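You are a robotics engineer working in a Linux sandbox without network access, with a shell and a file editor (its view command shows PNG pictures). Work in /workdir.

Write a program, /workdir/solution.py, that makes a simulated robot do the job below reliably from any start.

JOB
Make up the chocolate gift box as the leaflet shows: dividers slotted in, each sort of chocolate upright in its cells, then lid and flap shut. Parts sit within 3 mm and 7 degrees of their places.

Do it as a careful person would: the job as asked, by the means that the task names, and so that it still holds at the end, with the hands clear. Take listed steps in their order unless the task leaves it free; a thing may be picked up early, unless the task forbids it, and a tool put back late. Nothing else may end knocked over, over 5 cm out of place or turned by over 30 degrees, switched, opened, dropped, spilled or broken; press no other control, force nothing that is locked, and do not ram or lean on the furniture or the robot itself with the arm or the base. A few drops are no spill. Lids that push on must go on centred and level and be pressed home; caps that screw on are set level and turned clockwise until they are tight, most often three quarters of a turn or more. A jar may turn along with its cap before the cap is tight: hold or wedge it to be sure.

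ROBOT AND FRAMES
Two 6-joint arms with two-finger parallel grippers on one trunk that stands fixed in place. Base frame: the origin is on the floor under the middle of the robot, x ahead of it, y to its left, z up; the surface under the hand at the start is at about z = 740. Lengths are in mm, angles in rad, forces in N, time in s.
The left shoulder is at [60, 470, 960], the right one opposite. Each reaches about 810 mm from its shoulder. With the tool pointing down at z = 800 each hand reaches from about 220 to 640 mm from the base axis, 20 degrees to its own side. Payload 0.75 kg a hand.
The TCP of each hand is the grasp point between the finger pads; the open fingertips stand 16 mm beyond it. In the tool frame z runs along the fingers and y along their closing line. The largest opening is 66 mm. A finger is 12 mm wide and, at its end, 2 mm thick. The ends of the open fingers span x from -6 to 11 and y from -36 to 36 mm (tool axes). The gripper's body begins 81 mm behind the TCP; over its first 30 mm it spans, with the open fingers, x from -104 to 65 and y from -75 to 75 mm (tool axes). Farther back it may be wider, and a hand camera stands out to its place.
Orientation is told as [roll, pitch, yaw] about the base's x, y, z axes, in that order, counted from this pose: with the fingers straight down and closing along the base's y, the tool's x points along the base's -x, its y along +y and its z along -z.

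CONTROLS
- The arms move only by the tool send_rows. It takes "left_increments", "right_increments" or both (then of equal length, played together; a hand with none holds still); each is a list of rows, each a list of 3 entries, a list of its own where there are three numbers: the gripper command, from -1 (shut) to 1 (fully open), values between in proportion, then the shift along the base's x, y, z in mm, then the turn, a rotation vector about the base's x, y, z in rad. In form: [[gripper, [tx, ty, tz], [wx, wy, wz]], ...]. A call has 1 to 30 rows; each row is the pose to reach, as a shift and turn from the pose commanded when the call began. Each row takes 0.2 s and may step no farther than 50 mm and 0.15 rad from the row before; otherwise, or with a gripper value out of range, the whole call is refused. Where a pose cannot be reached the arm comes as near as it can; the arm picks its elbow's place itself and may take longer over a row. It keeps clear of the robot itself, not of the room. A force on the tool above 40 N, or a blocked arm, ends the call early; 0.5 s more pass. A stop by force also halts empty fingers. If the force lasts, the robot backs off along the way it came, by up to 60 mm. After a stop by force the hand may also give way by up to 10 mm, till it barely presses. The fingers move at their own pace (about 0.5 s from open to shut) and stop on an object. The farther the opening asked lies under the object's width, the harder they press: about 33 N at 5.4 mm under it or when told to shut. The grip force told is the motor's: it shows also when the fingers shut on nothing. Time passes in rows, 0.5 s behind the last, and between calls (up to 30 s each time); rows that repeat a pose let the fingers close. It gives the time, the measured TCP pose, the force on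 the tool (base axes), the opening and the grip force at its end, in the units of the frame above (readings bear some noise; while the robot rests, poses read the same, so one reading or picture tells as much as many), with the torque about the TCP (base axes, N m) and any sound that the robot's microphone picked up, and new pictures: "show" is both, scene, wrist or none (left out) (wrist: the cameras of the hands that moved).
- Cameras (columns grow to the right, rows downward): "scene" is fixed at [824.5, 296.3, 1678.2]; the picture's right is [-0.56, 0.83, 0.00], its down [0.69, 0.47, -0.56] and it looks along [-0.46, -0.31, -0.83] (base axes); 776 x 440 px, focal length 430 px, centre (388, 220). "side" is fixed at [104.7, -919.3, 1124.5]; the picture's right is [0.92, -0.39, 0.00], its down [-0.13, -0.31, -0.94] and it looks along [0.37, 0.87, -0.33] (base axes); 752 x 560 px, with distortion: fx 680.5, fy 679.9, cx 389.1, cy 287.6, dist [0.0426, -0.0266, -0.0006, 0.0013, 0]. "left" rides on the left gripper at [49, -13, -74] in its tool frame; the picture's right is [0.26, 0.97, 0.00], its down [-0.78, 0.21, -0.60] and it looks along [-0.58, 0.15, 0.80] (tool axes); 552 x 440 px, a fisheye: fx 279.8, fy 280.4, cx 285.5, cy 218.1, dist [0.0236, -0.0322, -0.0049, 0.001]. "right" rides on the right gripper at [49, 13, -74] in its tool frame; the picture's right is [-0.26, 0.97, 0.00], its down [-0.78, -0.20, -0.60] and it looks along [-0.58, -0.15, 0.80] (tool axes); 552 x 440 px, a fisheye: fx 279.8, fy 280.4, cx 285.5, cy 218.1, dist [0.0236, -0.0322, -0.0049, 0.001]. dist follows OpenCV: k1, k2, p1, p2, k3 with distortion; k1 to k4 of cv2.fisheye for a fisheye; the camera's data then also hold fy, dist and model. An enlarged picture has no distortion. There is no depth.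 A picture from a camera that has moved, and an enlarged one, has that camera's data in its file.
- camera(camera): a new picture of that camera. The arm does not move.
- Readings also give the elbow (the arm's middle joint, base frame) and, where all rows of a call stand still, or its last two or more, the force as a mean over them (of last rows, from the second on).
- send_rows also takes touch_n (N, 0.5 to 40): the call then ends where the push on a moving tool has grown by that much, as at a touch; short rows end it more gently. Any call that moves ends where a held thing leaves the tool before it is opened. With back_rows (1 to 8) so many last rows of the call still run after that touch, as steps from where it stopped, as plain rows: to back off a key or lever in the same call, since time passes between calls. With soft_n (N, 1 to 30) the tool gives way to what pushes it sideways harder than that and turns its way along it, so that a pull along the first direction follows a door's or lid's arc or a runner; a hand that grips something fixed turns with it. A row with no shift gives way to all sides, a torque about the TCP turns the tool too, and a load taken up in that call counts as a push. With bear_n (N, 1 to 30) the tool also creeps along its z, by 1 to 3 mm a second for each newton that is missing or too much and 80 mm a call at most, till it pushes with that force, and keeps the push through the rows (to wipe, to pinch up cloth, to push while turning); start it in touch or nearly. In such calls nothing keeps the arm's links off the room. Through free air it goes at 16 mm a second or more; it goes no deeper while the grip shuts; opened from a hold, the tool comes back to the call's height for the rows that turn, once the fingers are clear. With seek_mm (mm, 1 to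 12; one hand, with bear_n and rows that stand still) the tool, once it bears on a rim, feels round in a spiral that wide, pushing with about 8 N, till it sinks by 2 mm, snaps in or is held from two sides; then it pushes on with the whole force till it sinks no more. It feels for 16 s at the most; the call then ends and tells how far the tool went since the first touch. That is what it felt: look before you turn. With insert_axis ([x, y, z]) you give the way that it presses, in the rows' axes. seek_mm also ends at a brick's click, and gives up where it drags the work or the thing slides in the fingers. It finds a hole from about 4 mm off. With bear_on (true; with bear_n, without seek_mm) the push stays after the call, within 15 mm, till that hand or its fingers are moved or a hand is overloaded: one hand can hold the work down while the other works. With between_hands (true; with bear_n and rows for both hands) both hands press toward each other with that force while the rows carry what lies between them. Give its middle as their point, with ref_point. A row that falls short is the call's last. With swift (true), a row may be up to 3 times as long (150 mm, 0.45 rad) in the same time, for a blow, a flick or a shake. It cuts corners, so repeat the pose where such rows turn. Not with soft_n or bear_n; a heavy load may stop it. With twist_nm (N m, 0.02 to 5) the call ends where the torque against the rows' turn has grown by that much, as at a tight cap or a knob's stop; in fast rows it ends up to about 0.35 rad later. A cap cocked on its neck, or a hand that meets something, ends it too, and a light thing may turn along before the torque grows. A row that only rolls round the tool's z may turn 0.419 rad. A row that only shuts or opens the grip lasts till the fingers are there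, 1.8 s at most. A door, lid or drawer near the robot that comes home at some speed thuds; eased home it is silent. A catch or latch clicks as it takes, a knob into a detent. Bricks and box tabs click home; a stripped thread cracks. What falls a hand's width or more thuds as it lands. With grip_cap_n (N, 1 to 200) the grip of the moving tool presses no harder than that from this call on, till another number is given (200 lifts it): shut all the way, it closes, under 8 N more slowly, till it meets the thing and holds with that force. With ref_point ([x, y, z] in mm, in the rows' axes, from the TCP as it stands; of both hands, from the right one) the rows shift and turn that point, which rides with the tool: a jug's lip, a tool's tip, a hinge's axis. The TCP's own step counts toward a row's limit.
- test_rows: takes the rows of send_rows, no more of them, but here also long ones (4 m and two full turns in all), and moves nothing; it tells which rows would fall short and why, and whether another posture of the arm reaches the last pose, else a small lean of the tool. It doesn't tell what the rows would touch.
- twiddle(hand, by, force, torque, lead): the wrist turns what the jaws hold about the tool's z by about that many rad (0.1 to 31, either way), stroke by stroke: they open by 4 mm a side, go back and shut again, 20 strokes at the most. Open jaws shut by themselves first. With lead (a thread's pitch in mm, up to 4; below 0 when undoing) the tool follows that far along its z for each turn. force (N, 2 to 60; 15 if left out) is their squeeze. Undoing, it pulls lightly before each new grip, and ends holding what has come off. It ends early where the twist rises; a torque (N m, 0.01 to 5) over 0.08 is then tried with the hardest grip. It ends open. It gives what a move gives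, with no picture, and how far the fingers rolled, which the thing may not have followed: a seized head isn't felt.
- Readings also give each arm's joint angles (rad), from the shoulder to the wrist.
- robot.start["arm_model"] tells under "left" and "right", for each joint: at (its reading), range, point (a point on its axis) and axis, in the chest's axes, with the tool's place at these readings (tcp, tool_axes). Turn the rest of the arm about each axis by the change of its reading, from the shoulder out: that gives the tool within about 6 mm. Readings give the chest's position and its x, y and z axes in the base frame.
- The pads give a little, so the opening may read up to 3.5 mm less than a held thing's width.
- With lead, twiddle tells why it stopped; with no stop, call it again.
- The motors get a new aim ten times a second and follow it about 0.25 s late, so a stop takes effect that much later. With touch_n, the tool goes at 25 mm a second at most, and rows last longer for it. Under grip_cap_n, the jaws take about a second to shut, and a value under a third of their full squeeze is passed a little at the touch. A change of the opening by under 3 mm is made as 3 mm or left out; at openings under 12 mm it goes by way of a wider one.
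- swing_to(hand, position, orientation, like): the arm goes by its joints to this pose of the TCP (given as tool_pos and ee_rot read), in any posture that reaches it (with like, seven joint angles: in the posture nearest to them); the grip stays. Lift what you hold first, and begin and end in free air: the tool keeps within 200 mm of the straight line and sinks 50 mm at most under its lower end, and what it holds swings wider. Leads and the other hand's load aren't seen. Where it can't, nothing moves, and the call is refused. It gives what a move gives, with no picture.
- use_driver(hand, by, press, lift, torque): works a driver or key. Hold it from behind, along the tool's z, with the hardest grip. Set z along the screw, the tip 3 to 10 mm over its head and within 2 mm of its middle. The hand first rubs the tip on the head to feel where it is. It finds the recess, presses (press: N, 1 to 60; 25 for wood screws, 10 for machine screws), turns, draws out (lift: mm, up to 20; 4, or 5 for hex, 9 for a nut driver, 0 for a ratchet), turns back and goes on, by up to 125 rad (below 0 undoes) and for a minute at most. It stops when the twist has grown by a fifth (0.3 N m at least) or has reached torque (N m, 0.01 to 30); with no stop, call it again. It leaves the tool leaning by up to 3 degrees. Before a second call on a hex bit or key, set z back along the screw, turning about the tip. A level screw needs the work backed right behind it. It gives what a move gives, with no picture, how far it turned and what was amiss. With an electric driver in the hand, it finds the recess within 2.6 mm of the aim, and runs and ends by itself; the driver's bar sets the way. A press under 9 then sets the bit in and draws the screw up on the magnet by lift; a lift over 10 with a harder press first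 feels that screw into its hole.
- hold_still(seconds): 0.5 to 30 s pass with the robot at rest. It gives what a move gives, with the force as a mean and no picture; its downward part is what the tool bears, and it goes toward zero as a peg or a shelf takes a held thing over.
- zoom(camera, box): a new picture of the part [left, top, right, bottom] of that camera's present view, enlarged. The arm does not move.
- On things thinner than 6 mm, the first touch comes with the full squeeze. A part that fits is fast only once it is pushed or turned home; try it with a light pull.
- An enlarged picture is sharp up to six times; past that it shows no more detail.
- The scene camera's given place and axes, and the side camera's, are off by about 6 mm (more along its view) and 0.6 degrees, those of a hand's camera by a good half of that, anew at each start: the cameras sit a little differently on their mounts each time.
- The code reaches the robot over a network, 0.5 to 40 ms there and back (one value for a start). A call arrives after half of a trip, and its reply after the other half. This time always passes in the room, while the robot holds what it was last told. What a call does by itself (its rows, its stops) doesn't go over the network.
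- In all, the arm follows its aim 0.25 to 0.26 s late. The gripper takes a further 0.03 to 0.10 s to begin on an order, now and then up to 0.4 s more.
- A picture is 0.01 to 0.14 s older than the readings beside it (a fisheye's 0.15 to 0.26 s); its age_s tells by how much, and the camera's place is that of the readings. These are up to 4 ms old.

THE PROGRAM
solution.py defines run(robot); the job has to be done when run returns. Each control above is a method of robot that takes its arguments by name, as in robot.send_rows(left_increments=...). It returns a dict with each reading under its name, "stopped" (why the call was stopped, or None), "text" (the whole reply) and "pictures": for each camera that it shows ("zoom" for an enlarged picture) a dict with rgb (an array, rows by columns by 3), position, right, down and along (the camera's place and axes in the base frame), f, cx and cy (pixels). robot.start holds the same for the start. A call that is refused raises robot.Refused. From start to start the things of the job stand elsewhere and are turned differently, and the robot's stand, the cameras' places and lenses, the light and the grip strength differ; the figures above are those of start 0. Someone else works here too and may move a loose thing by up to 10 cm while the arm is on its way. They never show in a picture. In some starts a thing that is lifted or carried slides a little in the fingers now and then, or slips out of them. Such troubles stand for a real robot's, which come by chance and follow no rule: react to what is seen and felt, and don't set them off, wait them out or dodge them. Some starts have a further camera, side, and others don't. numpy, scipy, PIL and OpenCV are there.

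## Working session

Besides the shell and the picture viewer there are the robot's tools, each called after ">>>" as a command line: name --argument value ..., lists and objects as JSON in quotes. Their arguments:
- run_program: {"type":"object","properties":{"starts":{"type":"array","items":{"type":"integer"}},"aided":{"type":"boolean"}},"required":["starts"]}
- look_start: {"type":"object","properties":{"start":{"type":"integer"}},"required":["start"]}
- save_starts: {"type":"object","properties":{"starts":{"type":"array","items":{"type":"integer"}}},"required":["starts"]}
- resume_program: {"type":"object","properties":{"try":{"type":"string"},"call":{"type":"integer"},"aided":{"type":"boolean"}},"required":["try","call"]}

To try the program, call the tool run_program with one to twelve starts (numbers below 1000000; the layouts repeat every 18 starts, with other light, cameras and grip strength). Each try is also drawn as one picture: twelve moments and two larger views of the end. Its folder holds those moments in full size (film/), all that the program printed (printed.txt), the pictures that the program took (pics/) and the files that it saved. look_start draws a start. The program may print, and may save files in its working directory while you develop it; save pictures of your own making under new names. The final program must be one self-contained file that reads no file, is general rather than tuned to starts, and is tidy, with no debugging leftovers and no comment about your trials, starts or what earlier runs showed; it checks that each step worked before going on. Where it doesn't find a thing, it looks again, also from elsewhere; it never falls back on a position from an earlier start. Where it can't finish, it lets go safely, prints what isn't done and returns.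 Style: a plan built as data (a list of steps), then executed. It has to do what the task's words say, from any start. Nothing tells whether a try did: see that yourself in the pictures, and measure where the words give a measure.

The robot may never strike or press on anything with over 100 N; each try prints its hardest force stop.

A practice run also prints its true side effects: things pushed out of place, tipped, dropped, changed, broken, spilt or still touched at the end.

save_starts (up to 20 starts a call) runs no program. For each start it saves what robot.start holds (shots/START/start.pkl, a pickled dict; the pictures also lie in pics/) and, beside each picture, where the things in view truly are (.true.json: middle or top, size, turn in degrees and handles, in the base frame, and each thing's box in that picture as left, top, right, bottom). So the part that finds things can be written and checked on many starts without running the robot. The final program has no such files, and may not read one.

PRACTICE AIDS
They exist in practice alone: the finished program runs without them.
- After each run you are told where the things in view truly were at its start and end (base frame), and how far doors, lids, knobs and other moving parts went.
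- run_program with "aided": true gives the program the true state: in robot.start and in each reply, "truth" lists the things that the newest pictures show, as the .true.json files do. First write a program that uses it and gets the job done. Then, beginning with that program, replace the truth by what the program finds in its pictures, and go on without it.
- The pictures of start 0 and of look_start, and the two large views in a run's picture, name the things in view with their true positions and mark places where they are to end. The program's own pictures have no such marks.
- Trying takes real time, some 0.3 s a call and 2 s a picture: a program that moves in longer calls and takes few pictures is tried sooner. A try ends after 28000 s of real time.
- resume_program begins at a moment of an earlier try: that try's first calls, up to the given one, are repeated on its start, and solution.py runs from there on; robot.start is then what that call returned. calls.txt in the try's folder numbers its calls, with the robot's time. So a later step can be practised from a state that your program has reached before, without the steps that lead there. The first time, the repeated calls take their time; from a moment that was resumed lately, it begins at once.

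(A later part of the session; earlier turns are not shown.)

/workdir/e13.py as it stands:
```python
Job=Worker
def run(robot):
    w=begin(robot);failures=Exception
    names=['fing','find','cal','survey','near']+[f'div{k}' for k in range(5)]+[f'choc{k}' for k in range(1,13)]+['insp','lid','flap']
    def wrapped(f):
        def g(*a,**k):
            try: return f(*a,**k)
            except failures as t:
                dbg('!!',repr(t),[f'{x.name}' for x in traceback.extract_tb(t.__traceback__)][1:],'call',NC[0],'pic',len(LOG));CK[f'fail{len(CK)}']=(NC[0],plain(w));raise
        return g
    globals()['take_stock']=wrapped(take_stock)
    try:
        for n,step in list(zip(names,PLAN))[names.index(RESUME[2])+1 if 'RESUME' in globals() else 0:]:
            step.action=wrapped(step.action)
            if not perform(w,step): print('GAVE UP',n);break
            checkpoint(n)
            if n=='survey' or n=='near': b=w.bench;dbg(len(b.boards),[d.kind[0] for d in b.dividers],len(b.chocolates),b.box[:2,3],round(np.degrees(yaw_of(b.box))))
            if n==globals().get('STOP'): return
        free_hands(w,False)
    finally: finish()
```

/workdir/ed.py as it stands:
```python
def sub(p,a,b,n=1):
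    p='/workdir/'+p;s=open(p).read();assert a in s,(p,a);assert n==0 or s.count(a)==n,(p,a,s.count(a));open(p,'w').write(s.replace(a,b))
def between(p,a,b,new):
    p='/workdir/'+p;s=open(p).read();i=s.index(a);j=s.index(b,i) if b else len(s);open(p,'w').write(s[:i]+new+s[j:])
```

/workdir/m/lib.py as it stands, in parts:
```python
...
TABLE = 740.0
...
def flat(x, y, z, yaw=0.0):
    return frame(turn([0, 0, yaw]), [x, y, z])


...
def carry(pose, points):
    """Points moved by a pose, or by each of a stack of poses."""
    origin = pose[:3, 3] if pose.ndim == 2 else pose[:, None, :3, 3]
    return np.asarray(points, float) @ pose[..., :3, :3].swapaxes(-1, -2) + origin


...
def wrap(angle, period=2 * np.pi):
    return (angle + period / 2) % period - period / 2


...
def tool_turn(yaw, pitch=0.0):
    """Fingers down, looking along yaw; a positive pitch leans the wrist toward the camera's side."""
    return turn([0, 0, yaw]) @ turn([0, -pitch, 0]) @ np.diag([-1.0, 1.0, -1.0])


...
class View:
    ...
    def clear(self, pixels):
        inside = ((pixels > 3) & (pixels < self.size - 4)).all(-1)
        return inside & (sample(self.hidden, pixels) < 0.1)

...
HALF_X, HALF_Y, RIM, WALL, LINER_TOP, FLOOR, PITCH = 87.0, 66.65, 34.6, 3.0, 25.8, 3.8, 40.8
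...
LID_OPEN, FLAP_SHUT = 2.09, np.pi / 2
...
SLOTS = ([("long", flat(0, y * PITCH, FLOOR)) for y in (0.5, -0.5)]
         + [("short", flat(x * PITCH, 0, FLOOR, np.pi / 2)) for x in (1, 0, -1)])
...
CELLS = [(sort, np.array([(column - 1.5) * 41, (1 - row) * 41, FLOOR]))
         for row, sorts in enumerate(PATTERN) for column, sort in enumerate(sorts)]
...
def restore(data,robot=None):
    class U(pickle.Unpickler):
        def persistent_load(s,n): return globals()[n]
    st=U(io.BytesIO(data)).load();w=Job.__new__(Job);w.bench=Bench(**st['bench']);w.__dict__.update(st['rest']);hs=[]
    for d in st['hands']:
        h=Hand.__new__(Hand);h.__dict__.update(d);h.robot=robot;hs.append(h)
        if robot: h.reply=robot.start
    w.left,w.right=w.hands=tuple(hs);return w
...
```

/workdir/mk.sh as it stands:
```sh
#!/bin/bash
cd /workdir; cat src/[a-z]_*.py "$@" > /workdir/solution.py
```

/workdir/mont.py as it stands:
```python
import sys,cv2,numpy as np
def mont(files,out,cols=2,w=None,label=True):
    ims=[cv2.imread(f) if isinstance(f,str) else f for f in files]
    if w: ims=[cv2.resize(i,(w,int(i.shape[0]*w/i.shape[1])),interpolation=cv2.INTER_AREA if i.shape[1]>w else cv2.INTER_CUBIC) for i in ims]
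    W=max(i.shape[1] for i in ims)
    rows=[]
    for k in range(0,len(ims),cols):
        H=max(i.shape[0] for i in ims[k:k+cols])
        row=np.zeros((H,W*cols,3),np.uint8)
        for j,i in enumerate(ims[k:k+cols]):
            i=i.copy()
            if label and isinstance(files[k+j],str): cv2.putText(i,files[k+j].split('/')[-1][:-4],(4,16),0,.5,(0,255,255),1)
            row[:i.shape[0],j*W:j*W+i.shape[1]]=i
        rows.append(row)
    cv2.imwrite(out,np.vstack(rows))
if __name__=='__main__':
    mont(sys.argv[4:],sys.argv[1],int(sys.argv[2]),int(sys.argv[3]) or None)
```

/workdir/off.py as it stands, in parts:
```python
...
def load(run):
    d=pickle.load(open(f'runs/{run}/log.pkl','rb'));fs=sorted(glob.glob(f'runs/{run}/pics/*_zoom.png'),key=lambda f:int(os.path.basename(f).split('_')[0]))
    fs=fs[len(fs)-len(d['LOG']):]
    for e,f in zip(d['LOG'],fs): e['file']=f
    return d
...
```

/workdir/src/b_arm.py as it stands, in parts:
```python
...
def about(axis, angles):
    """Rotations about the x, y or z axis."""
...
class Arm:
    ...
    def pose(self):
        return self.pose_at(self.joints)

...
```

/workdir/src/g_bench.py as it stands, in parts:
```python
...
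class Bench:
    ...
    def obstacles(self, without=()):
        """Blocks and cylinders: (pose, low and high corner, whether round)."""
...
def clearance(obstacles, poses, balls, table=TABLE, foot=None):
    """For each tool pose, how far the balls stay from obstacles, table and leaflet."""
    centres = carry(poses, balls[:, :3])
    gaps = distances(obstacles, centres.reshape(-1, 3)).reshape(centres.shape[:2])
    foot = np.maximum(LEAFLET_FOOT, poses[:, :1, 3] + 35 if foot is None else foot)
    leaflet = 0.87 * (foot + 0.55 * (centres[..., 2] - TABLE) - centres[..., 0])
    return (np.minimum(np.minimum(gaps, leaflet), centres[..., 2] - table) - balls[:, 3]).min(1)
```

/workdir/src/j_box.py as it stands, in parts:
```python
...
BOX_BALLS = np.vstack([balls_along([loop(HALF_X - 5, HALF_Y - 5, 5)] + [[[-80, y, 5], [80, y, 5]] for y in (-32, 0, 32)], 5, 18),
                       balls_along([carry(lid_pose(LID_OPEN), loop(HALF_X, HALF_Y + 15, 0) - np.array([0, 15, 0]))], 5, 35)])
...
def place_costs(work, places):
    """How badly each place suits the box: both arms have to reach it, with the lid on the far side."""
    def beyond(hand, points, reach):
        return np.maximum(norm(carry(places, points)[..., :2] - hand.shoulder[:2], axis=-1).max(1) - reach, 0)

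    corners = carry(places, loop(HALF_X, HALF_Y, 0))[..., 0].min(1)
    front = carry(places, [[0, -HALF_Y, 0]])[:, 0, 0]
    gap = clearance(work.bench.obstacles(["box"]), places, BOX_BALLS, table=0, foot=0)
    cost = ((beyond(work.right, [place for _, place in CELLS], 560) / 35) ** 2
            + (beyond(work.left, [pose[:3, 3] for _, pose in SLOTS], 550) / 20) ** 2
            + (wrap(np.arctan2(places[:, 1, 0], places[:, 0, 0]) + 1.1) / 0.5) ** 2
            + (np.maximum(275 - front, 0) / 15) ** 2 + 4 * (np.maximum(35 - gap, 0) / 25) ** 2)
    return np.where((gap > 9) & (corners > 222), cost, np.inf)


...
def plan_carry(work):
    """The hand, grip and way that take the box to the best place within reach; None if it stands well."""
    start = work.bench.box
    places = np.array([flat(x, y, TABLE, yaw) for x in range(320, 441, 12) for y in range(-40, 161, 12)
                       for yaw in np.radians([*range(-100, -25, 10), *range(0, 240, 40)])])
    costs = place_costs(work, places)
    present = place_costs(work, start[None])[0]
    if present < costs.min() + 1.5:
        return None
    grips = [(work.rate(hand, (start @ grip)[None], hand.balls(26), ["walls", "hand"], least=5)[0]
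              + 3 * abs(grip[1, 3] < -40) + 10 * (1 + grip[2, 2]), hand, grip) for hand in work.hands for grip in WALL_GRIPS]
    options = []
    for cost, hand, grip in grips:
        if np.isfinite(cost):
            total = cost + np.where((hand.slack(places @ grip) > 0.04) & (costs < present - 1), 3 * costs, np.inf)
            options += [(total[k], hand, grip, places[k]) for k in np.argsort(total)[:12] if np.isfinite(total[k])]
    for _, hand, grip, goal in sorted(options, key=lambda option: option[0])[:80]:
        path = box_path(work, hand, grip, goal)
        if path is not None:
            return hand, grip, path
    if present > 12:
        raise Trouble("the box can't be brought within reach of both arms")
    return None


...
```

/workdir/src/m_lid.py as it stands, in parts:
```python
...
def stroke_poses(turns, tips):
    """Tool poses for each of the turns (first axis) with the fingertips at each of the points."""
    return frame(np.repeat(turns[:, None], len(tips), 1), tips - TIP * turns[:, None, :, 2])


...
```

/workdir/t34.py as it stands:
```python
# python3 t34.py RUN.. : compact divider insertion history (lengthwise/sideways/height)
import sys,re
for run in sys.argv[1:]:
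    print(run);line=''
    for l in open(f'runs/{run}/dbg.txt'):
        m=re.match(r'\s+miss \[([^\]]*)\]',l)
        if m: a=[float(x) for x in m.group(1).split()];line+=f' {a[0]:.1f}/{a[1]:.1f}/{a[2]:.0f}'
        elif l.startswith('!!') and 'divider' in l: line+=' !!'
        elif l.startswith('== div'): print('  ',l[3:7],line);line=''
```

```bash
cd /workdir && cat > t43.py <<'E'
# flap/lid stroke feasibility over box places
exec(open('off.py').read())
d=load('032_start5');w=restore(d['CK']['lid'][1]);b=w.bench
class Stop(Exception): pass
_best=best_stroke
def best_stroke(work,strokes,costs,ang):
    TXT.clear();_best(work,strokes,costs,ang);raise Stop
def begin_stroke(*a): raise Stop
for which in sys.argv[1:]:
  for yaw in (-100,-80,-60,-45,-30):
    out=[]
    for front,y in product((255,270,290,340),(-30,60,150)):
        b.box=flat(front+HALF_Y*np.sin(-np.radians(yaw)),y,TABLE,np.radians(yaw));b.lid=0 if which=='flap' else LID_OPEN;b.flap=0;b.boards=[]
        try: (shut_flap if which=='flap' else shut_lid)(w)
        except Stop: t=TXT[-1].split();out.append(t[1][0]+t[2])
        except Trouble: out.append('--')
    print(which,yaw,out)
E
python3 t43.py flap lid; grep -h -A1 "== near\|stroke" runs/032_start*/dbg.txt | grep -v "settle\|grip\|--" | cut -c1-150
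```

```text
flap -100 ['--', '--', '--', '--', '--', '--', '--', '--', '--', 'l3.9', 'l4.4', '--']
flap -80 ['--', '--', '--', '--', '--', '--', '--', '--', '--', 'r3.9', 'r3.9', 'l4.2']
flap -60 ['--', '--', '--', '--', '--', '--', '--', '--', '--', 'r1.4', 'r1.2', 'r1.5']
flap -45 ['--', '--', '--', '--', '--', '--', '--', 'r5.7', 'r3.6', 'r2.5', 'r0.6', 'r0.3']
flap -30 ['--', '--', '--', '--', '--', '--', 'r6.7', 'r3.9', 'r1.7', 'r3.3', 'r1.1', 'l0.3']
lid -100 ['r4.7', 'r5.7', '--', 'r4.9', 'r8.3', '--', 'r5.3', '--', '--', '--', '--', '--']
lid -80 ['l4.9', 'l3.2', 'l2.9', 'l5.5', 'l4.9', 'l4.8', '--', 'l5.0', 'l5.1', '--', '--', '--']
lid -60 ['l1.3', 'l1.0', 'l1.0', 'l1.4', 'l1.3', 'l1.2', 'l1.6', 'l1.5', 'l1.5', 'l2.8', 'l2.8', 'l2.8']
lid -45 ['l1.1', 'l1.0', 'l1.0', 'l1.1', 'l1.0', 'l1.0', 'l1.1', 'l1.1', 'l1.0', 'l1.4', 'l1.3', 'l1.3']
lid -30 ['l1.1', 'l1.0', 'l1.0', 'l1.1', 'l1.0', 'l1.0', 'l1.1', 'l1.1', 'l1.0', 'l1.1', 'l1.1', 'l1.0']
== near call 62 pic 21 t 143.9 real 98 cpu 7
2 ['l', 'l', 's', 's', 's'] 11 [332.6  21.1] -30
   stroke left 1.1 [-0.  -0.8 -0.6] [-0.  -0.6  0.8] [-68.  158.1 124.1]
   stroke right 5.2 [-0.1  0.4 -0.9] [ 0.3 -0.9 -0.4] [  2.1 -89.3  67.6]
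== near call 65 pic 21 t 148.9 real 104 cpu 8
2 ['l', 'l', 's', 's', 's'] 12 [332.6  19.1] -40
   stroke left 1.1 [-0.  -0.8 -0.6] [-0.  -0.6  0.8] [-68.  158.1 124.1]
   stroke right 7.8 [-0.1  0.4 -0.9] [ 0.3 -0.9 -0.4] [ 27.1 -89.3  67.6]
== near call 76 pic 23 t 171.5 real 122 cpu 8
2 ['l', 'l', 's', 's'] 11 [330.9  44.2] -30
== near call 65 pic 21 t 146.4 real 102 cpu 8
2 ['l', 'l', 's', 's', 's'] 12 [331.3  43.5] -30
   stroke left 1.1 [-0.  -0.8 -0.6] [-0.  -0.6  0.8] [-68.  158.1 124.1]
   stroke right 4.5 [-0.1  0.4 -0.9] [ 0.3 -0.9 -0.4] [ 27.1 -89.3  67.6]
```

```bash
cd /workdir && cat > /tmp/p5.py <<'E'
from ed import *
f='src/m_lid.py'
between(f,'        turns = np.array([about(2, aside)','        hand, stroke = best_stroke(work, strokes, costs','''        turns = np.array([about(2, aside) @ about(0, lean) @ about(1, cant) @ tool_turn(yaw) for aside, lean, cant, yaw in product(
            (0, -0.3, 0.3, -0.6, 0.6), (0.3, 0.45, 0.6, 0.75), (0, -0.3, 0.3, -0.6, 0.6), (-np.pi / 2, np.pi / 2))])
        strokes = np.vstack([stroke_poses(turns, np.add(tips, [x, 0, 0])) for x in (0, -25, 25, -45, 45)])
        costs = abs(strokes[:, 0, 0, 3]) / 12 + 3 * abs(strokes[:, 0, 1, 1]) + 2 * abs(strokes[:, 0, 2, 1])
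''')
E
python3 /tmp/p5.py; time python3 t43.py flap
```

```text
flap -100 ['--', '--', '--', '--', '--', '--', '--', '--', '--', 'l1.4', 'l1.4', 'l1.4']
flap -80 ['--', '--', '--', '--', '--', '--', '--', '--', '--', 'r1.4', 'r1.4', 'l1.5']
flap -60 ['--', '--', '--', 'r9.6', 'r8.9', 'r8.9', 'r5.7', 'r5.4', 'r5.5', 'r1.2', 'r1.2', 'l1.6']
flap -45 ['r7.6', 'r7.3', 'r7.2', 'r5.8', 'r5.6', 'r5.6', 'r3.6', 'l3.2', 'l3.0', 'r1.1', 'r0.6', 'r0.3']
flap -30 ['r5.2', 'r5.0', 'r4.8', 'r3.8', 'r3.7', 'r3.6', 'r2.5', 'r2.4', 'r2.2', 'r1.0', 'r1.0', 'l0.3']
real	0m26.430s
user	0m46.208s
sys	0m1.304s
```

```bash
cd /workdir && cat > /tmp/p6.py <<'E'
from ed import *
f='src/j_box.py'
between(f,'    front = carry(places','    return np.where((gap','''    front = carry(places, [[0, -HALF_Y, 0]])[:, 0, 0] - 150 * np.maximum(places[:, 0, 1] - 0.7, 0)
    gap = clearance(work.bench.obstacles(["box"]), places, BOX_BALLS, table=0, foot=0)
    cost = ((beyond(work.right, [place for _, place in CELLS], 560) / 35) ** 2
            + (beyond(work.left, [pose[:3, 3] for _, pose in SLOTS], 550) / 20) ** 2
            + (wrap(np.arctan2(places[:, 1, 0], places[:, 0, 0]) + 0.85) / 0.4) ** 2
            + (np.maximum(275 - front, 0) / 12) ** 2 + 4 * (np.maximum(35 - gap, 0) / 25) ** 2)
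''')
sub(f,'"""How badly each place suits the box: both arms have to reach it, with the lid on the far side."""','"""How badly each place suits the box: both arms have to reach it, with the lid far off and room before the flap."""')
sub(f,'[*range(-100, -25, 10), *range(0, 240, 40)]','[*range(-80, -15, 10), *range(0, 280, 40)]')
E
python3 /tmp/p6.py; sed -i 's/for yaw in (-100,-80,-60,-45,-30)/for yaw in (-70,-20,0,20)/' t43.py; python3 t43.py flap lid; ./mk.sh dev.py e13.py r.py;  python3 mock.py 3 | cut -c1-250
```

```text
flap -70 ['--', '--', '--', '--', '--', '--', 'r9.3', 'r9.1', 'r9.1', 'r1.3', 'r1.3', 'l1.5']
flap -20 ['r3.4', 'r3.3', 'r3.2', 'r2.4', 'r2.3', 'r2.2', 'r1.4', 'r1.0', 'l0.9', 'r1.1', 'r0.9', 'r0.4']
flap 0 ['r1.9', 'r1.8', 'r1.7', 'r1.4', 'r1.4', 'l1.3', 'r0.6', 'r0.7', 'l0.3', 'r0.3', 'r0.4', 'r0.4']
flap 20 ['r1.2', 'r1.3', 'l0.7', 'r0.3', 'r0.4', 'l0.2', 'r0.3', 'r0.4', 'l0.3', 'r0.3', 'r0.4', 'r0.5']
lid -70 ['l1.6', 'l1.5', 'l1.5', 'l2.8', 'l2.8', 'l2.3', 'l3.6', 'l2.8', 'l2.8', 'l6.5', 'l5.5', 'l5.6']
lid -20 ['l1.1', 'l1.0', 'l1.0', 'l1.1', 'l1.0', 'l1.0', 'l1.1', 'l1.0', 'l1.0', 'l1.1', 'l1.1', 'l1.0']
lid 0 ['l1.1', 'l1.1', 'l1.1', 'l1.1', 'l1.1', 'l1.0', 'l1.1', 'l1.1', 'l1.0', 'l1.1', 'l1.1', 'l1.0']
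lid 20 ['l1.5', 'l2.2', 'l2.6', 'l1.5', 'l1.8', 'l2.1', 'l1.5', 'l1.5', 'l1.6', 'l1.5', 'l1.3', 'l1.4']
--- seed 3 box [399.  59.] -161
[mock] t 1021 calls 537 box [330.  69.] -20 seated 5 chocs 12 1.1 lid 0.0 1.57 hits {'move<settle<f<carry_box<draw_box_near<g<perform<run': np.float64(-8.9), 'grip<f<let_go<carry_box<draw_box_near<g<perform<run': np.float64(-8.9), 'move<let_go<carry_
real 92
```

>>> run_program --starts '[37,40,43,44,46,47]' --aided true

```text
start 37: the program ran to its end; ended at 1876 s after 886 calls; force stops 0; side effects: none; picture: runs/033_start37/film.png
truly, at the start (base frame, mm): chocolate gift box middle [395.0, 68.0, 757.0], turned 39.0 degrees; long divider middle [489.0, 336.0, 766.0], turned -87.0 degrees; long divider middle [447.0, 334.0, 766.0], turned -87.0 degrees; short divider middle [405.0, 331.0, 766.0], turned -87.0 degrees; short divider middle [363.0, 329.0, 766.0], turned -87.0 degrees; short divider middle [321.0, 326.0, 766.0], turned -87.0 degrees; foiled chocolate middle [469.0, -172.0, 768.0], turned -133.0 degrees; star chocolate middle [291.0, -282.0, 767.0], turned -54.0 degrees; nut chocolate middle [250.0, -331.0, 752.0], turned -154.0 degrees; star chocolate middle [324.0, -105.0, 767.0], turned -46.0 degrees; nut chocolate middle [437.0, -376.0, 753.0], turned 179.0 degrees; foiled chocolate middle [388.0, -277.0, 768.0], turned -32.0 degrees; foiled chocolate middle [294.0, -334.0, 768.0], turned -4.0 degrees; nut chocolate middle [443.0, -249.0, 767.0], turned -55.0 degrees; star chocolate middle [509.0, -328.0, 767.0], turned 39.0 degrees; nut chocolate middle [266.0, -160.0, 753.0], turned 90.0 degrees
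truly, at the end (base frame, mm): chocolate gift box middle [332.0, 31.0, 757.0], turned -21.0 degrees; long divider middle [325.0, 12.0, 755.0], turned -21.0 degrees; long divider middle [339.0, 50.0, 755.0], turned -21.0 degrees; short divider middle [294.0, 45.0, 755.0], turned -111.0 degrees; short divider middle [332.0, 31.0, 755.0], turned -111.0 degrees; short divider middle [370.0, 16.0, 755.0], turned 69.0 degrees; foiled chocolate middle [311.0, 39.0, 757.0], turned -127.0 degrees; star chocolate middle [405.0, 47.0, 756.0], turned 29.0 degrees; nut chocolate middle [274.0, 54.0, 756.0], turned 139.0 degrees; star chocolate middle [327.0, 76.0, 756.0], turned 21.0 degrees; nut chocolate middle [389.0, 8.0, 756.0], turned 80.0 degrees; foiled chocolate middle [351.0, 24.0, 757.0], turned -71.0 degrees; foiled chocolate middle [374.0, -30.0, 757.0], turned 105.0 degrees; nut chocolate middle [365.0, 62.0, 756.0], turned -94.0 degrees; star chocolate middle [260.0, 14.0, 756.0], turned -57.0 degrees; nut chocolate middle [299.0, -1.0, 756.0], turned 40.0 degrees
pack chocolate 7: the nut chocolate isn't where it was
pack chocolate 7: the foil chocolate doesn't stand in its cell
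pack chocolate 7: no hand can grip the foil chocolate
pack chocolate 9: no hand can grip the foil chocolate
pack chocolate 9: the nut chocolate isn't where it was
pack chocolate 9: the star chocolate isn't where it was
pack chocolate 10: the nut chocolate isn't where it was
pack chocolate 11: no hand can grip the foil chocolate

start 40: the program ran to its end; ended at 1363 s after 666 calls; force stops 0; side effects: none; picture: runs/033_start40/film.png
truly, at the start (base frame, mm): chocolate gift box middle [446.0, 55.0, 757.0], turned -23.0 degrees; long divider middle [578.0, 360.0, 766.0], turned -106.0 degrees; long divider middle [538.0, 371.0, 766.0], turned -106.0 degrees; short divider middle [497.0, 382.0, 766.0], turned -106.0 degrees; short divider middle [457.0, 394.0, 766.0], turned -106.0 degrees; short divider middle [416.0, 405.0, 766.0], turned -106.0 degrees; foiled chocolate middle [403.0, -204.0, 768.0], turned -19.0 degrees; star chocolate middle [362.0, -267.0, 752.0], turned 88.0 degrees; nut chocolate middle [349.0, -356.0, 752.0], turned -25.0 degrees; star chocolate middle [477.0, -86.0, 767.0], turned -133.0 degrees; nut chocolate middle [618.0, -92.0, 767.0], turned -173.0 degrees; foiled chocolate middle [614.0, -243.0, 768.0], turned -171.0 degrees; foiled chocolate middle [474.0, -302.0, 768.0], turned -90.0 degrees; nut chocolate middle [543.0, -291.0, 767.0], turned -3.0 degrees; star chocolate middle [423.0, -310.0, 767.0], turned 119.0 degrees; nut chocolate middle [532.0, -109.0, 767.0], turned 79.0 degrees
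truly, at the end (base frame, mm): chocolate gift box middle [343.0, 41.0, 757.0], turned -40.0 degrees; long divider middle [330.0, 26.0, 755.0], turned 140.0 degrees; long divider middle [356.0, 57.0, 755.0], turned 140.0 degrees; short divider middle [312.0, 67.0, 755.0], turned 50.0 degrees; short divider middle [343.0, 41.0, 755.0], turned 50.0 degrees; short divider middle [374.0, 15.0, 755.0], turned 50.0 degrees; foiled chocolate middle [322.0, 111.0, 757.0], turned -14.0 degrees; star chocolate middle [416.0, 32.0, 756.0], turned 3.0 degrees; nut chocolate middle [389.0, 1.0, 756.0], turned -110.0 degrees; star chocolate middle [353.0, 86.0, 756.0], turned -7.0 degrees; nut chocolate middle [678.0, -89.0, 752.0], turned -11.0 degrees; foiled chocolate middle [358.0, 27.0, 757.0], turned -167.0 degrees; foiled chocolate middle [327.0, 54.0, 757.0], turned -79.0 degrees; nut chocolate middle [296.0, 80.0, 756.0], turned 1.0 degrees; star chocolate middle [332.0, -3.0, 756.0], turned 139.0 degrees; nut chocolate middle [385.0, 58.0, 756.0], turned 84.0 degrees
pack chocolate 5: no hand can grip the nut chocolate
pack chocolate 12: no hand can grip the nut chocolate
pack chocolate 12: the nut chocolate isn't where it was
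pack chocolate 12: no hand can grip the nut chocolate
pack chocolate 12: no hand can grip the nut chocolate
pack chocolate 12: no hand can grip the nut chocolate
GAVE UP choc12

start 43: the program crashed; ended at 2101 s after 1071 calls; force stops 0; side effects: none; picture: runs/033_start43/film.png
truly, at the start (base frame, mm): chocolate gift box middle [411.0, 27.0, 757.0], turned -92.0 degrees; long divider middle [539.0, 335.0, 766.0], turned -66.0 degrees; long divider middle [501.0, 318.0, 766.0], turned -66.0 degrees; short divider middle [463.0, 301.0, 766.0], turned -66.0 degrees; short divider middle [424.0, 284.0, 766.0], turned -66.0 degrees; short divider middle [386.0, 267.0, 766.0], turned -66.0 degrees; foiled chocolate middle [531.0, -444.0, 754.0], turned 176.0 degrees; star chocolate middle [366.0, -371.0, 767.0], turned 128.0 degrees; nut chocolate middle [355.0, -286.0, 767.0], turned -92.0 degrees; star chocolate middle [488.0, -63.0, 752.0], turned -157.0 degrees; nut chocolate middle [559.0, -180.0, 767.0], turned 143.0 degrees; foiled chocolate middle [314.0, -336.0, 753.0], turned 82.0 degrees; foiled chocolate middle [596.0, -358.0, 753.0], turned -90.0 degrees; nut chocolate middle [520.0, -357.0, 767.0], turned 107.0 degrees; star chocolate middle [458.0, -298.0, 767.0], turned -93.0 degrees; nut chocolate middle [413.0, -217.0, 767.0], turned -102.0 degrees
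truly, at the end (base frame, mm): chocolate gift box middle [330.0, 21.0, 757.0], turned -24.0 degrees; long divider middle [321.0, 2.0, 755.0], turned -23.0 degrees; long divider middle [337.0, 39.0, 755.0], turned -24.0 degrees; short divider middle [292.0, 37.0, 755.0], turned -113.0 degrees; short divider middle [367.0, 4.0, 755.0], turned -114.0 degrees; short divider middle [329.0, 21.0, 755.0], turned -114.0 degrees; foiled chocolate middle [367.0, -45.0, 757.0], turned -137.0 degrees; star chocolate middle [330.0, -26.0, 756.0], turned -120.0 degrees; nut chocolate middle [272.0, 43.0, 756.0], turned -85.0 degrees; star chocolate middle [255.0, 5.0, 756.0], turned 176.0 degrees; nut chocolate middle [386.0, -3.0, 756.0], turned 105.0 degrees; foiled chocolate middle [311.0, 28.0, 757.0], turned -43.0 degrees; foiled chocolate middle [348.0, 13.0, 757.0], turned 12.0 degrees; nut chocolate middle [293.0, -11.0, 756.0], turned 100.0 degrees; star chocolate middle [327.0, 65.0, 756.0], turned 6.0 degrees; nut chocolate middle [363.0, 49.0, 756.0], turned -42.0 degrees
pack chocolate 11: no loose chocolate is in sight
pack chocolate 12: no loose chocolate is in sight
pack chocolate 12: no loose chocolate is in sight
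inspect the box: the right hand finds no place to look from
inspect the box: the star chocolate can't be centred
inspect the box: the star chocolate can't be centred
inspect the box: the right arm stopped: out of reach
inspect the box: the left arm stopped: out of reach
GAVE UP insp
Traceback (most recent call last):
  File "solution.py", line 2304, in run
    free_hands(w,False)
    ~~~~~~~~~~^^^^^^^^^
  File "solution.py", line 2135, in free_hands
    work.park(hand)
    ~~~~~~~~~^^^^^^
  File "solution.py", line 1100, in park
    self.travel(hand, goal)
    ~~~~~~~~~~~^^^^^^^^^^^^
  File "solution.py", line 2282, in travel
    try: return _travel(w,hand,goal,*a,**k)
                ~~~~~~~^^^^^^^^^^^^^^^^^^^^
  File "solution.py", line 1085, in travel
    hand.follow(best[1:])
    ~~~~~~~~~~~^^^^^^^^^^
  File "solution.py", line 2273, in follow
    q=h.joints;_follow(h,path,*a,**k)
               ~~~~~~~^^^^^^^^^^^^^^^
  File "solution.py", line 223, in follow
    self.play(commands[1:] + commands[-1:] * 3)         # rest, as pictures lag behind the readings
    ~~~~~~~~~^^^^^^^^^^^^^^^^^^^^^^^^^^^^^^^^^^
  File "solution.py", line 199, in play
    raise Trouble(f"the {self.name} arm stopped: {self.reply['stopped'] or 'out of reach'}")
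<run_path>.Trouble: the left arm stopped: out of reach

start 44: the program ran to its end; ended at 1368 s after 694 calls; force stops 0; side effects: none; picture: runs/033_start44/film.png
truly, at the start (base frame, mm): chocolate gift box middle [402.0, 124.0, 757.0], turned 48.0 degrees; long divider middle [529.0, 446.0, 766.0], turned -84.0 degrees; long divider middle [487.0, 441.0, 766.0], turned -84.0 degrees; short divider middle [445.0, 437.0, 766.0], turned -84.0 degrees; short divider middle [403.0, 433.0, 766.0], turned -84.0 degrees; short divider middle [362.0, 429.0, 766.0], turned -84.0 degrees; foiled chocolate middle [508.0, -94.0, 768.0], turned -161.0 degrees; star chocolate middle [531.0, -261.0, 767.0], turned -179.0 degrees; nut chocolate middle [576.0, -263.0, 752.0], turned 145.0 degrees; star chocolate middle [475.0, -348.0, 753.0], turned 175.0 degrees; nut chocolate middle [558.0, -77.0, 767.0], turned 38.0 degrees; foiled chocolate middle [320.0, -257.0, 753.0], turned -32.0 degrees; foiled chocolate middle [587.0, -210.0, 753.0], turned 63.0 degrees; nut chocolate middle [548.0, -148.0, 767.0], turned -82.0 degrees; star chocolate middle [468.0, -234.0, 767.0], turned 12.0 degrees; nut chocolate middle [403.0, -7.0, 753.0], turned 7.0 degrees
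truly, at the end (base frame, mm): chocolate gift box middle [333.0, 74.0, 757.0], turned -29.0 degrees; long divider middle [323.0, 57.0, 755.0], turned -29.0 degrees; long divider middle [343.0, 92.0, 755.0], turned -29.0 degrees; short divider middle [298.0, 94.0, 755.0], turned -119.0 degrees; short divider middle [333.0, 74.0, 755.0], turned -119.0 degrees; short divider middle [368.0, 54.0, 755.0], turned -119.0 degrees; foiled chocolate middle [315.0, 85.0, 757.0], turned -130.0 degrees; star chocolate middle [259.0, 69.0, 756.0], turned 167.0 degrees; nut chocolate middle [387.0, 44.0, 756.0], turned 162.0 degrees; star chocolate middle [331.0, 29.0, 756.0], turned 51.0 degrees; nut chocolate middle [371.0, 100.0, 756.0], turned 70.0 degrees; foiled chocolate middle [351.0, 63.0, 757.0], turned 164.0 degrees; foiled chocolate middle [367.0, 9.0, 757.0], turned 49.0 degrees; nut chocolate middle [280.0, 104.0, 756.0], turned -36.0 degrees; star chocolate middle [407.0, 80.0, 756.0], turned 43.0 degrees; nut chocolate middle [405.0, -9.0, 753.0], turned 8.0 degrees
pack chocolate 11: no hand can grip the nut chocolate
pack chocolate 12: no hand can grip the nut chocolate
pack chocolate 12: no hand can grip the nut chocolate
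pack chocolate 12: no hand can grip the nut chocolate
pack chocolate 12: the star chocolate isn't where it was
pack chocolate 12: no hand can grip the nut chocolate
GAVE UP choc12

start 46: the program ran to its end; ended at 1425 s after 751 calls; force stops 0; side effects: none; picture: runs/033_start46/film.png
truly, at the start (base frame, mm): chocolate gift box middle [432.0, 30.0, 757.0], turned 27.0 degrees; long divider middle [543.0, 342.0, 766.0], turned -89.0 degrees; long divider middle [501.0, 341.0, 766.0], turned -89.0 degrees; short divider middle [459.0, 340.0, 766.0], turned -89.0 degrees; short divider middle [417.0, 340.0, 766.0], turned -89.0 degrees; short divider middle [375.0, 339.0, 766.0], turned -89.0 degrees; foiled chocolate middle [508.0, -224.0, 768.0], turned 177.0 degrees; star chocolate middle [533.0, -324.0, 767.0], turned -126.0 degrees; nut chocolate middle [345.0, -296.0, 767.0], turned 11.0 degrees; star chocolate middle [392.0, -144.0, 767.0], turned -89.0 degrees; nut chocolate middle [442.0, -178.0, 767.0], turned 42.0 degrees; foiled chocolate middle [386.0, -392.0, 768.0], turned 56.0 degrees; foiled chocolate middle [483.0, -372.0, 768.0], turned -180.0 degrees; nut chocolate middle [593.0, -279.0, 753.0], turned -94.0 degrees; star chocolate middle [292.0, -288.0, 752.0], turned -83.0 degrees; nut chocolate middle [604.0, -155.0, 753.0], turned 89.0 degrees
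truly, at the end (base frame, mm): chocolate gift box middle [336.0, 17.0, 757.0], turned -30.0 degrees; long divider middle [326.0, 0.0, 755.0], turned -30.0 degrees; long divider middle [346.0, 35.0, 755.0], turned -30.0 degrees; short divider middle [301.0, 38.0, 755.0], turned -120.0 degrees; short divider middle [336.0, 17.0, 755.0], turned -120.0 degrees; short divider middle [371.0, -3.0, 755.0], turned -120.0 degrees; foiled chocolate middle [319.0, 28.0, 757.0], turned 177.0 degrees; star chocolate middle [332.0, -29.0, 756.0], turned 128.0 degrees; nut chocolate middle [282.0, 47.0, 756.0], turned 7.0 degrees; star chocolate middle [340.0, 64.0, 756.0], turned 61.0 degrees; nut chocolate middle [375.0, 43.0, 756.0], turned -49.0 degrees; foiled chocolate middle [354.0, 7.0, 757.0], turned -124.0 degrees; foiled chocolate middle [369.0, -49.0, 757.0], turned 180.0 degrees; nut chocolate middle [299.0, -8.0, 756.0], turned 112.0 degrees; star chocolate middle [262.0, 12.0, 756.0], turned 171.0 degrees; nut chocolate middle [390.0, -14.0, 756.0], turned -72.0 degrees
slot in divider 2 (long): no long divider is within reach
slot in divider 4 (short): the fingers closed on something thicker than a divider

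start 47: the program ran to its end; ended at 1676 s after 835 calls; force stops 1, the hardest at 41 N; side effects: none; picture: runs/033_start47/film.png
truly, at the start (base frame, mm): chocolate gift box middle [411.0, 86.0, 757.0], turned 77.0 degrees; long divider middle [542.0, 342.0, 766.0], turned -96.0 degrees; long divider middle [500.0, 347.0, 766.0], turned -96.0 degrees; short divider middle [459.0, 351.0, 766.0], turned -96.0 degrees; short divider middle [417.0, 356.0, 766.0], turned -96.0 degrees; short divider middle [375.0, 360.0, 766.0], turned -96.0 degrees; foiled chocolate middle [450.0, -189.0, 768.0], turned -90.0 degrees; star chocolate middle [534.0, -235.0, 767.0], turned -178.0 degrees; nut chocolate middle [315.0, -276.0, 753.0], turned -88.0 degrees; star chocolate middle [618.0, -84.0, 752.0], turned 46.0 degrees; nut chocolate middle [495.0, -138.0, 767.0], turned 126.0 degrees; foiled chocolate middle [559.0, -308.0, 768.0], turned 162.0 degrees; foiled chocolate middle [582.0, -252.0, 753.0], turned -74.0 degrees; nut chocolate middle [305.0, -329.0, 753.0], turned 91.0 degrees; star chocolate middle [379.0, -306.0, 767.0], turned -10.0 degrees; nut chocolate middle [347.0, -182.0, 767.0], turned -21.0 degrees
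truly, at the end (base frame, mm): chocolate gift box middle [335.0, 51.0, 757.0], turned -40.0 degrees; long divider middle [322.0, 36.0, 755.0], turned -40.0 degrees; long divider middle [348.0, 66.0, 755.0], turned -40.0 degrees; short divider middle [304.0, 77.0, 755.0], turned -130.0 degrees; short divider middle [335.0, 51.0, 755.0], turned -130.0 degrees; short divider middle [366.0, 25.0, 755.0], turned -130.0 degrees; foiled chocolate middle [314.0, 122.0, 757.0], turned -84.0 degrees; star chocolate middle [345.0, 96.0, 756.0], turned -172.0 degrees; nut chocolate middle [293.0, 32.0, 756.0], turned 50.0 degrees; star chocolate middle [324.0, 6.0, 756.0], turned -73.0 degrees; nut chocolate middle [287.0, 90.0, 756.0], turned 132.0 degrees; foiled chocolate middle [350.0, 38.0, 757.0], turned -102.0 degrees; foiled chocolate middle [318.0, 65.0, 757.0], turned 8.0 degrees; nut chocolate middle [381.0, 11.0, 756.0], turned 126.0 degrees; star chocolate middle [409.0, 43.0, 756.0], turned -95.0 degrees; nut chocolate middle [377.0, 69.0, 756.0], turned 151.0 degrees
draw the box near: the box isn't where it was
slot in divider 4 (short): the left arm stopped: stopped in row 4 (left hand): the force on the tool passed its limit at 41 N (the readings are from after the stop); the commanded pose is now the measured one
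```

```bash
cd /workdir; python3 t34.py 033_start{37,40,43,44,46,47}; for r in 37 40 43 44 46 47; do echo "--- $r"; grep -h '!!\|heard' runs/033_start$r/dbg.txt | sed "s/Trouble(//; s/\['.*\] call/call/" | cut -c1-130; done
```

```text
033_start37
   div0  3.5/5.0/0 0.3/-0.2/0 0.4/-0.3/-0 0.3/-0.2/-0 0.2/-0.0/-0
   div1  3.6/3.7/-1 -0.2/0.2/0 0.4/-0.2/0 -0.4/-0.1/0 -0.5/0.1/-0
   div2  -3.4/-0.5/-0 -0.2/0.4/0 -0.4/-1.2/-0 0.3/-0.1/-0 -0.2/0.0/-0
   div3  2.6/2.6/-0 0.3/-0.5/0 0.3/-0.5/0 -0.1/-0.3/-0 0.4/-0.3/-0
   div4  0.9/3.2/-1 -1.7/-1.6/-0 0.1/-0.4/-0 -0.2/-0.1/-0 0.4/0.1/-0
033_start40
   div0  -2.9/-5.5/-0 0.1/-0.3/-0 -0.2/-0.0/0 -0.3/0.1/-0 0.4/-0.3/-0
   div1  1.8/-3.2/0 -0.1/0.5/0 -0.5/0.6/0 1.2/-0.9/1 0.4/-0.9/0 0.1/-0.0/-0 0.2/-0.3/-0
   div2  -1.0/2.3/-0 0.3/0.4/0 -0.3/-0.1/0 0.3/2.9/0 -0.0/-0.6/0 -0.2/-0.5/-0 -0.2/-0.0/-0
   div3  3.3/-0.7/-0 0.5/-0.5/0 -0.1/-2.0/0 -0.6/-0.2/0 -0.6/-0.1/-0
   div4  2.7/-0.1/-0 0.1/-0.0/0 -0.3/-1.5/0 -0.1/-0.2/-0 -0.3/0.5/-0
033_start43
   div0  3.3/-1.2/0 0.4/1.1/-0 0.1/-0.6/0 -0.4/-0.1/0 -0.0/-0.1/0
   div1  1.2/-0.1/1 -0.3/0.1/0 0.2/1.0/-0 0.5/-0.0/0 -0.3/-0.0/-0
   div2  3.5/-1.8/0 0.4/2.6/0 0.5/0.3/-0 0.0/0.4/-0 0.3/0.2/-0
   div3  0.3/0.3/0 -0.0/-0.0/-0 0.3/0.3/-0 -0.5/0.3/-0 -0.3/-0.2/-0
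   div4  -1.5/-1.0/-1 -0.2/0.5/-0 0.2/-0.3/0 0.5/0.3/0 -0.1/1.6/0
033_start44
   div0  1.8/6.6/0 0.8/0.4/0 0.3/-0.2/-0 0.3/-0.3/-0 0.5/-0.1/0
   div1  -1.7/1.2/0 0.7/-0.6/0 -1.0/0.4/-0 0.0/-0.0/-0 0.1/-0.9/1 -0.5/-0.2/0 0.5/0.0/0
   div2  4.8/-4.7/1 0.4/-0.4/0 0.2/-1.3/0 -0.2/0.5/-0 0.2/-0.1/-0
   div3  -0.8/1.3/0 -0.1/-0.3/0 0.2/0.2/-0 -0.2/0.1/-0 -0.3/-0.1/-0
   div4  -2.3/1.2/0 0.6/-0.5/-0 0.0/0.9/-0 0.2/0.2/0 0.6/-0.2/-0
033_start46
   div0  7.2/7.2/-0 0.9/0.0/-0 -0.5/0.6/0 -1.6/0.6/0 0.1/-0.6/-0 0.4/-0.3/-0 0.3/-0.2/0
   div1  !! 3.5/0.1/-0 0.3/-1.3/0 0.3/0.0/0 -0.1/0.7/0 -0.3/0.7/-0 -0.4/-0.1/0 -0.7/0.4/-0
   div2  -0.6/1.6/-1 0.1/-1.4/0 0.1/1.4/-0 0.4/-0.1/-0 -0.4/-2.1/-0 0.7/0.5/-0 0.5/-0.1/-0
   div3  !! 4.1/0.7/-0 0.3/-0.7/-0 -0.3/-1.6/-0 -0.2/0.3/-0 -0.2/-0.8/0 0.1/0.4/-0 0.2/-1.4/-0 0.4/0.4/-0 0.1/0.1/0
   div4  -6.6/0.5/-0 0.8/-0.5/-0 -1.9/-1.7/-0 -0.6/-0.5/0 0.5/0.0/0 -0.2/0.2/0 -0.1/1.8/0
033_start47
   div0  5.1/0.7/0 0.6/-0.7/0 0.4/0.5/-0 0.4/-0.1/-0 -0.5/0.4/-0
   div1  -0.7/2.3/0 0.4/-0.0/0 0.4/-0.1/-0 0.3/-0.7/0 -0.1/-0.3/-0
   div2  1.6/-1.2/0 0.1/0.8/-0 -0.2/-2.5/-0 0.1/-0.2/-0 0.6/0.6/0 0.3/0.3/-0 0.1/0.0/-0
   div3  !! 2.7/1.7/-0 1.2/-0.1/0 0.0/-0.7/-0 0.6/-0.1/0 -0.2/-0.1/-0
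   div4  -4.4/0.2/-0 0.5/-0.1/-0 0.3/1.0/-0 0.9/1.1/1 0.7/-0.3/0 0.0/-0.4/-0 0.3/-0.2/0
--- 37
!! "the nut chocolate isn't where it was") call 380 pic 111
!! "the foil chocolate doesn't stand in its cell") call 445 pic 129
!! 'no hand can grip the foil chocolate') call 473 pic 141
!! 'no hand can grip the foil chocolate') call 552 pic 161
!! "the nut chocolate isn't where it was") call 599 pic 176
!! "the star chocolate isn't where it was") call 645 pic 191
!! "the nut chocolate isn't where it was") call 720 pic 210
!! 'no hand can grip the foil chocolate') call 787 pic 229
    1828.7 heard: thud
    1862.3 heard: click
--- 40
!! 'no hand can grip the nut chocolate') call 342 pic 110
!! 'no hand can grip the nut chocolate') call 550 pic 155
!! "the nut chocolate isn't where it was") call 583 pic 168
!! 'no hand can grip the nut chocolate') call 611 pic 180
!! 'no hand can grip the nut chocolate') call 637 pic 192
!! 'no hand can grip the nut chocolate') call 664 pic 204
--- 43
!! 'no loose chocolate is in sight') call 525 pic 139
!! 'no loose chocolate is in sight') call 609 pic 159
!! 'no loose chocolate is in sight') call 636 pic 171
!! 'the right hand finds no place to look from') call 784 pic 203
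!! "the star chocolate can't be centred") call 895 pic 227
!! "the star chocolate can't be centred") call 1016 pic 251
!! 'the right arm stopped: out of reach') call 1068 pic 267
!! 'the left arm stopped: out of reach') call 1069 pic 267
--- 44
!! 'no hand can grip the nut chocolate') call 492 pic 130
!! 'no hand can grip the nut chocolate') call 562 pic 149
!! 'no hand can grip the nut chocolate') call 596 pic 162
!! 'no hand can grip the nut chocolate') call 629 pic 175
!! "the star chocolate isn't where it was") call 658 pic 188
!! 'no hand can grip the nut chocolate') call 691 pic 201
--- 46
!! 'no long divider is within reach') call 120 pic 41
!! 'the fingers closed on something thicker than a divider') call 272 pic 87
    1375.5 heard: thud
    1410.4 heard: click
--- 47
!! "the box isn't where it was") call 59 pic 23
!! 'the left arm stopped: stopped in row 4 (left hand): the force on the tool passed its limit at 41 N (the readings are from afte
    1627.0 heard: thud
    1661.2 heard: click
```

```bash
cd /workdir && cat t36.py t37.py sh.py; python3 t36.py 033_start{37,40,43,44,46,47}
```

```text
# python3 t36.py RUN.. : true offsets (mean, worst) from inspection to the end
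import sys,pickle,numpy as np
for run in sys.argv[1:]:
    d=pickle.load(open(f'runs/{run}/log.pkl','rb'));k=[e['n'] for e in d['LOG'] if 'inspect_box' in e['stack']][-1]
    for e in d['LOG'][k:]:
        T=e['truth'];b=[t for t in T if 'box' in t['name']][0];D=[t['centre'][:2] for t in T if 'divider' in t['name']];C=np.array([t['centre'][:2] for t in T if t['name'].endswith('chocolate')])
        if len(C)<3: continue
        mid=np.mean(D+[b['centre'][:2]],0) if len(D)==5 else np.array(b['centre'][:2])
        a=np.radians(b.get('yaw',b.get('turn')));R=np.array([[np.cos(a),-np.sin(a)],[np.sin(a),np.cos(a)]]);p=(C-mid)@R;o=p-(np.round(p/41-[.5,0])+[.5,0])*41
        print(run,e['n'],e['stack'][2:4],len(D),len(C),mid.round(1),b.get('yaw',b.get('turn')),'mean',o.mean(0).round(1),'worst',np.hypot(*o.T).max().round(1))
import sys
exec(open('off.py').read())
d=load(sys.argv[1])
for k,v in d['CK'].items():
    if k.startswith('fail'):
        w=restore(v[1]);w.bench.__dict__.setdefault('misses',[]);print(k,v[0],'misses',[m.round() for m in w.bench.misses])
        for c in w.bench.chocolates:
            t=time.time();r=plan_grip(w,c,w.hands);print('   ',c.sort,c.middle,c.axis,round(r[0],1),r[1] and r[1].name,r[4],round(time.time()-t,1))
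# python3 sh.py RUN cols width n... : montage of logged pictures (n may be a:b)
import sys
exec(open('off.py').read())
d=load(sys.argv[1]);L=d['LOG'];ns=[]
for a in sys.argv[4:]:
    ns+=list(range(len(L)))[slice(*[int(x) if x else None for x in a.split(':')])] if ':' in a else [int(a)]
for n in ns: print(n,L[n]['hand'],L[n]['call'],L[n]['stack'][1:4])
os.system(f"python3 mont.py v/a.png {sys.argv[2]} {sys.argv[3]} "+' '.join(L[n]['file'] for n in ns))
033_start37 247 ['look_into_box', 'inspect_box'] 5 10 [331.  29.] -21.0 mean [-0.1  0.5] worst 1.8
033_start37 248 ['begin_stroke', 'shut_lid'] 5 10 [331.  29.] -21.0 mean [-0.1  0.5] worst 1.8
033_start37 249 ['see_lid', 'shut_lid'] 5 10 [331.  29.] -21.0 mean [-0.1  0.5] worst 1.8
033_start37 250 ['begin_stroke', 'shut_flap'] 5 10 [331.  29.] -21.0 mean [-0.1  0.5] worst 1.8
033_start37 251 ['see_lid', 'shut_flap'] 5 10 [332.   30.8] -21.0 mean [-0.3 -0.2] worst 2.0Traceback (most recent call last):
  File "/workdir/t36.py", line 4, in <module>
    d=pickle.load(open(f'runs/{run}/log.pkl','rb'));k=[e['n'] for e in d['LOG'] if 'inspect_box' in e['stack']][-1]
                                                      ~~~~~~~~~~~~~~~~~~~~~~~~~~~~~~~~~~~~~~~~~~~~~~~~~~~~~~~~~^^^^
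IndexError: list index out of range
```

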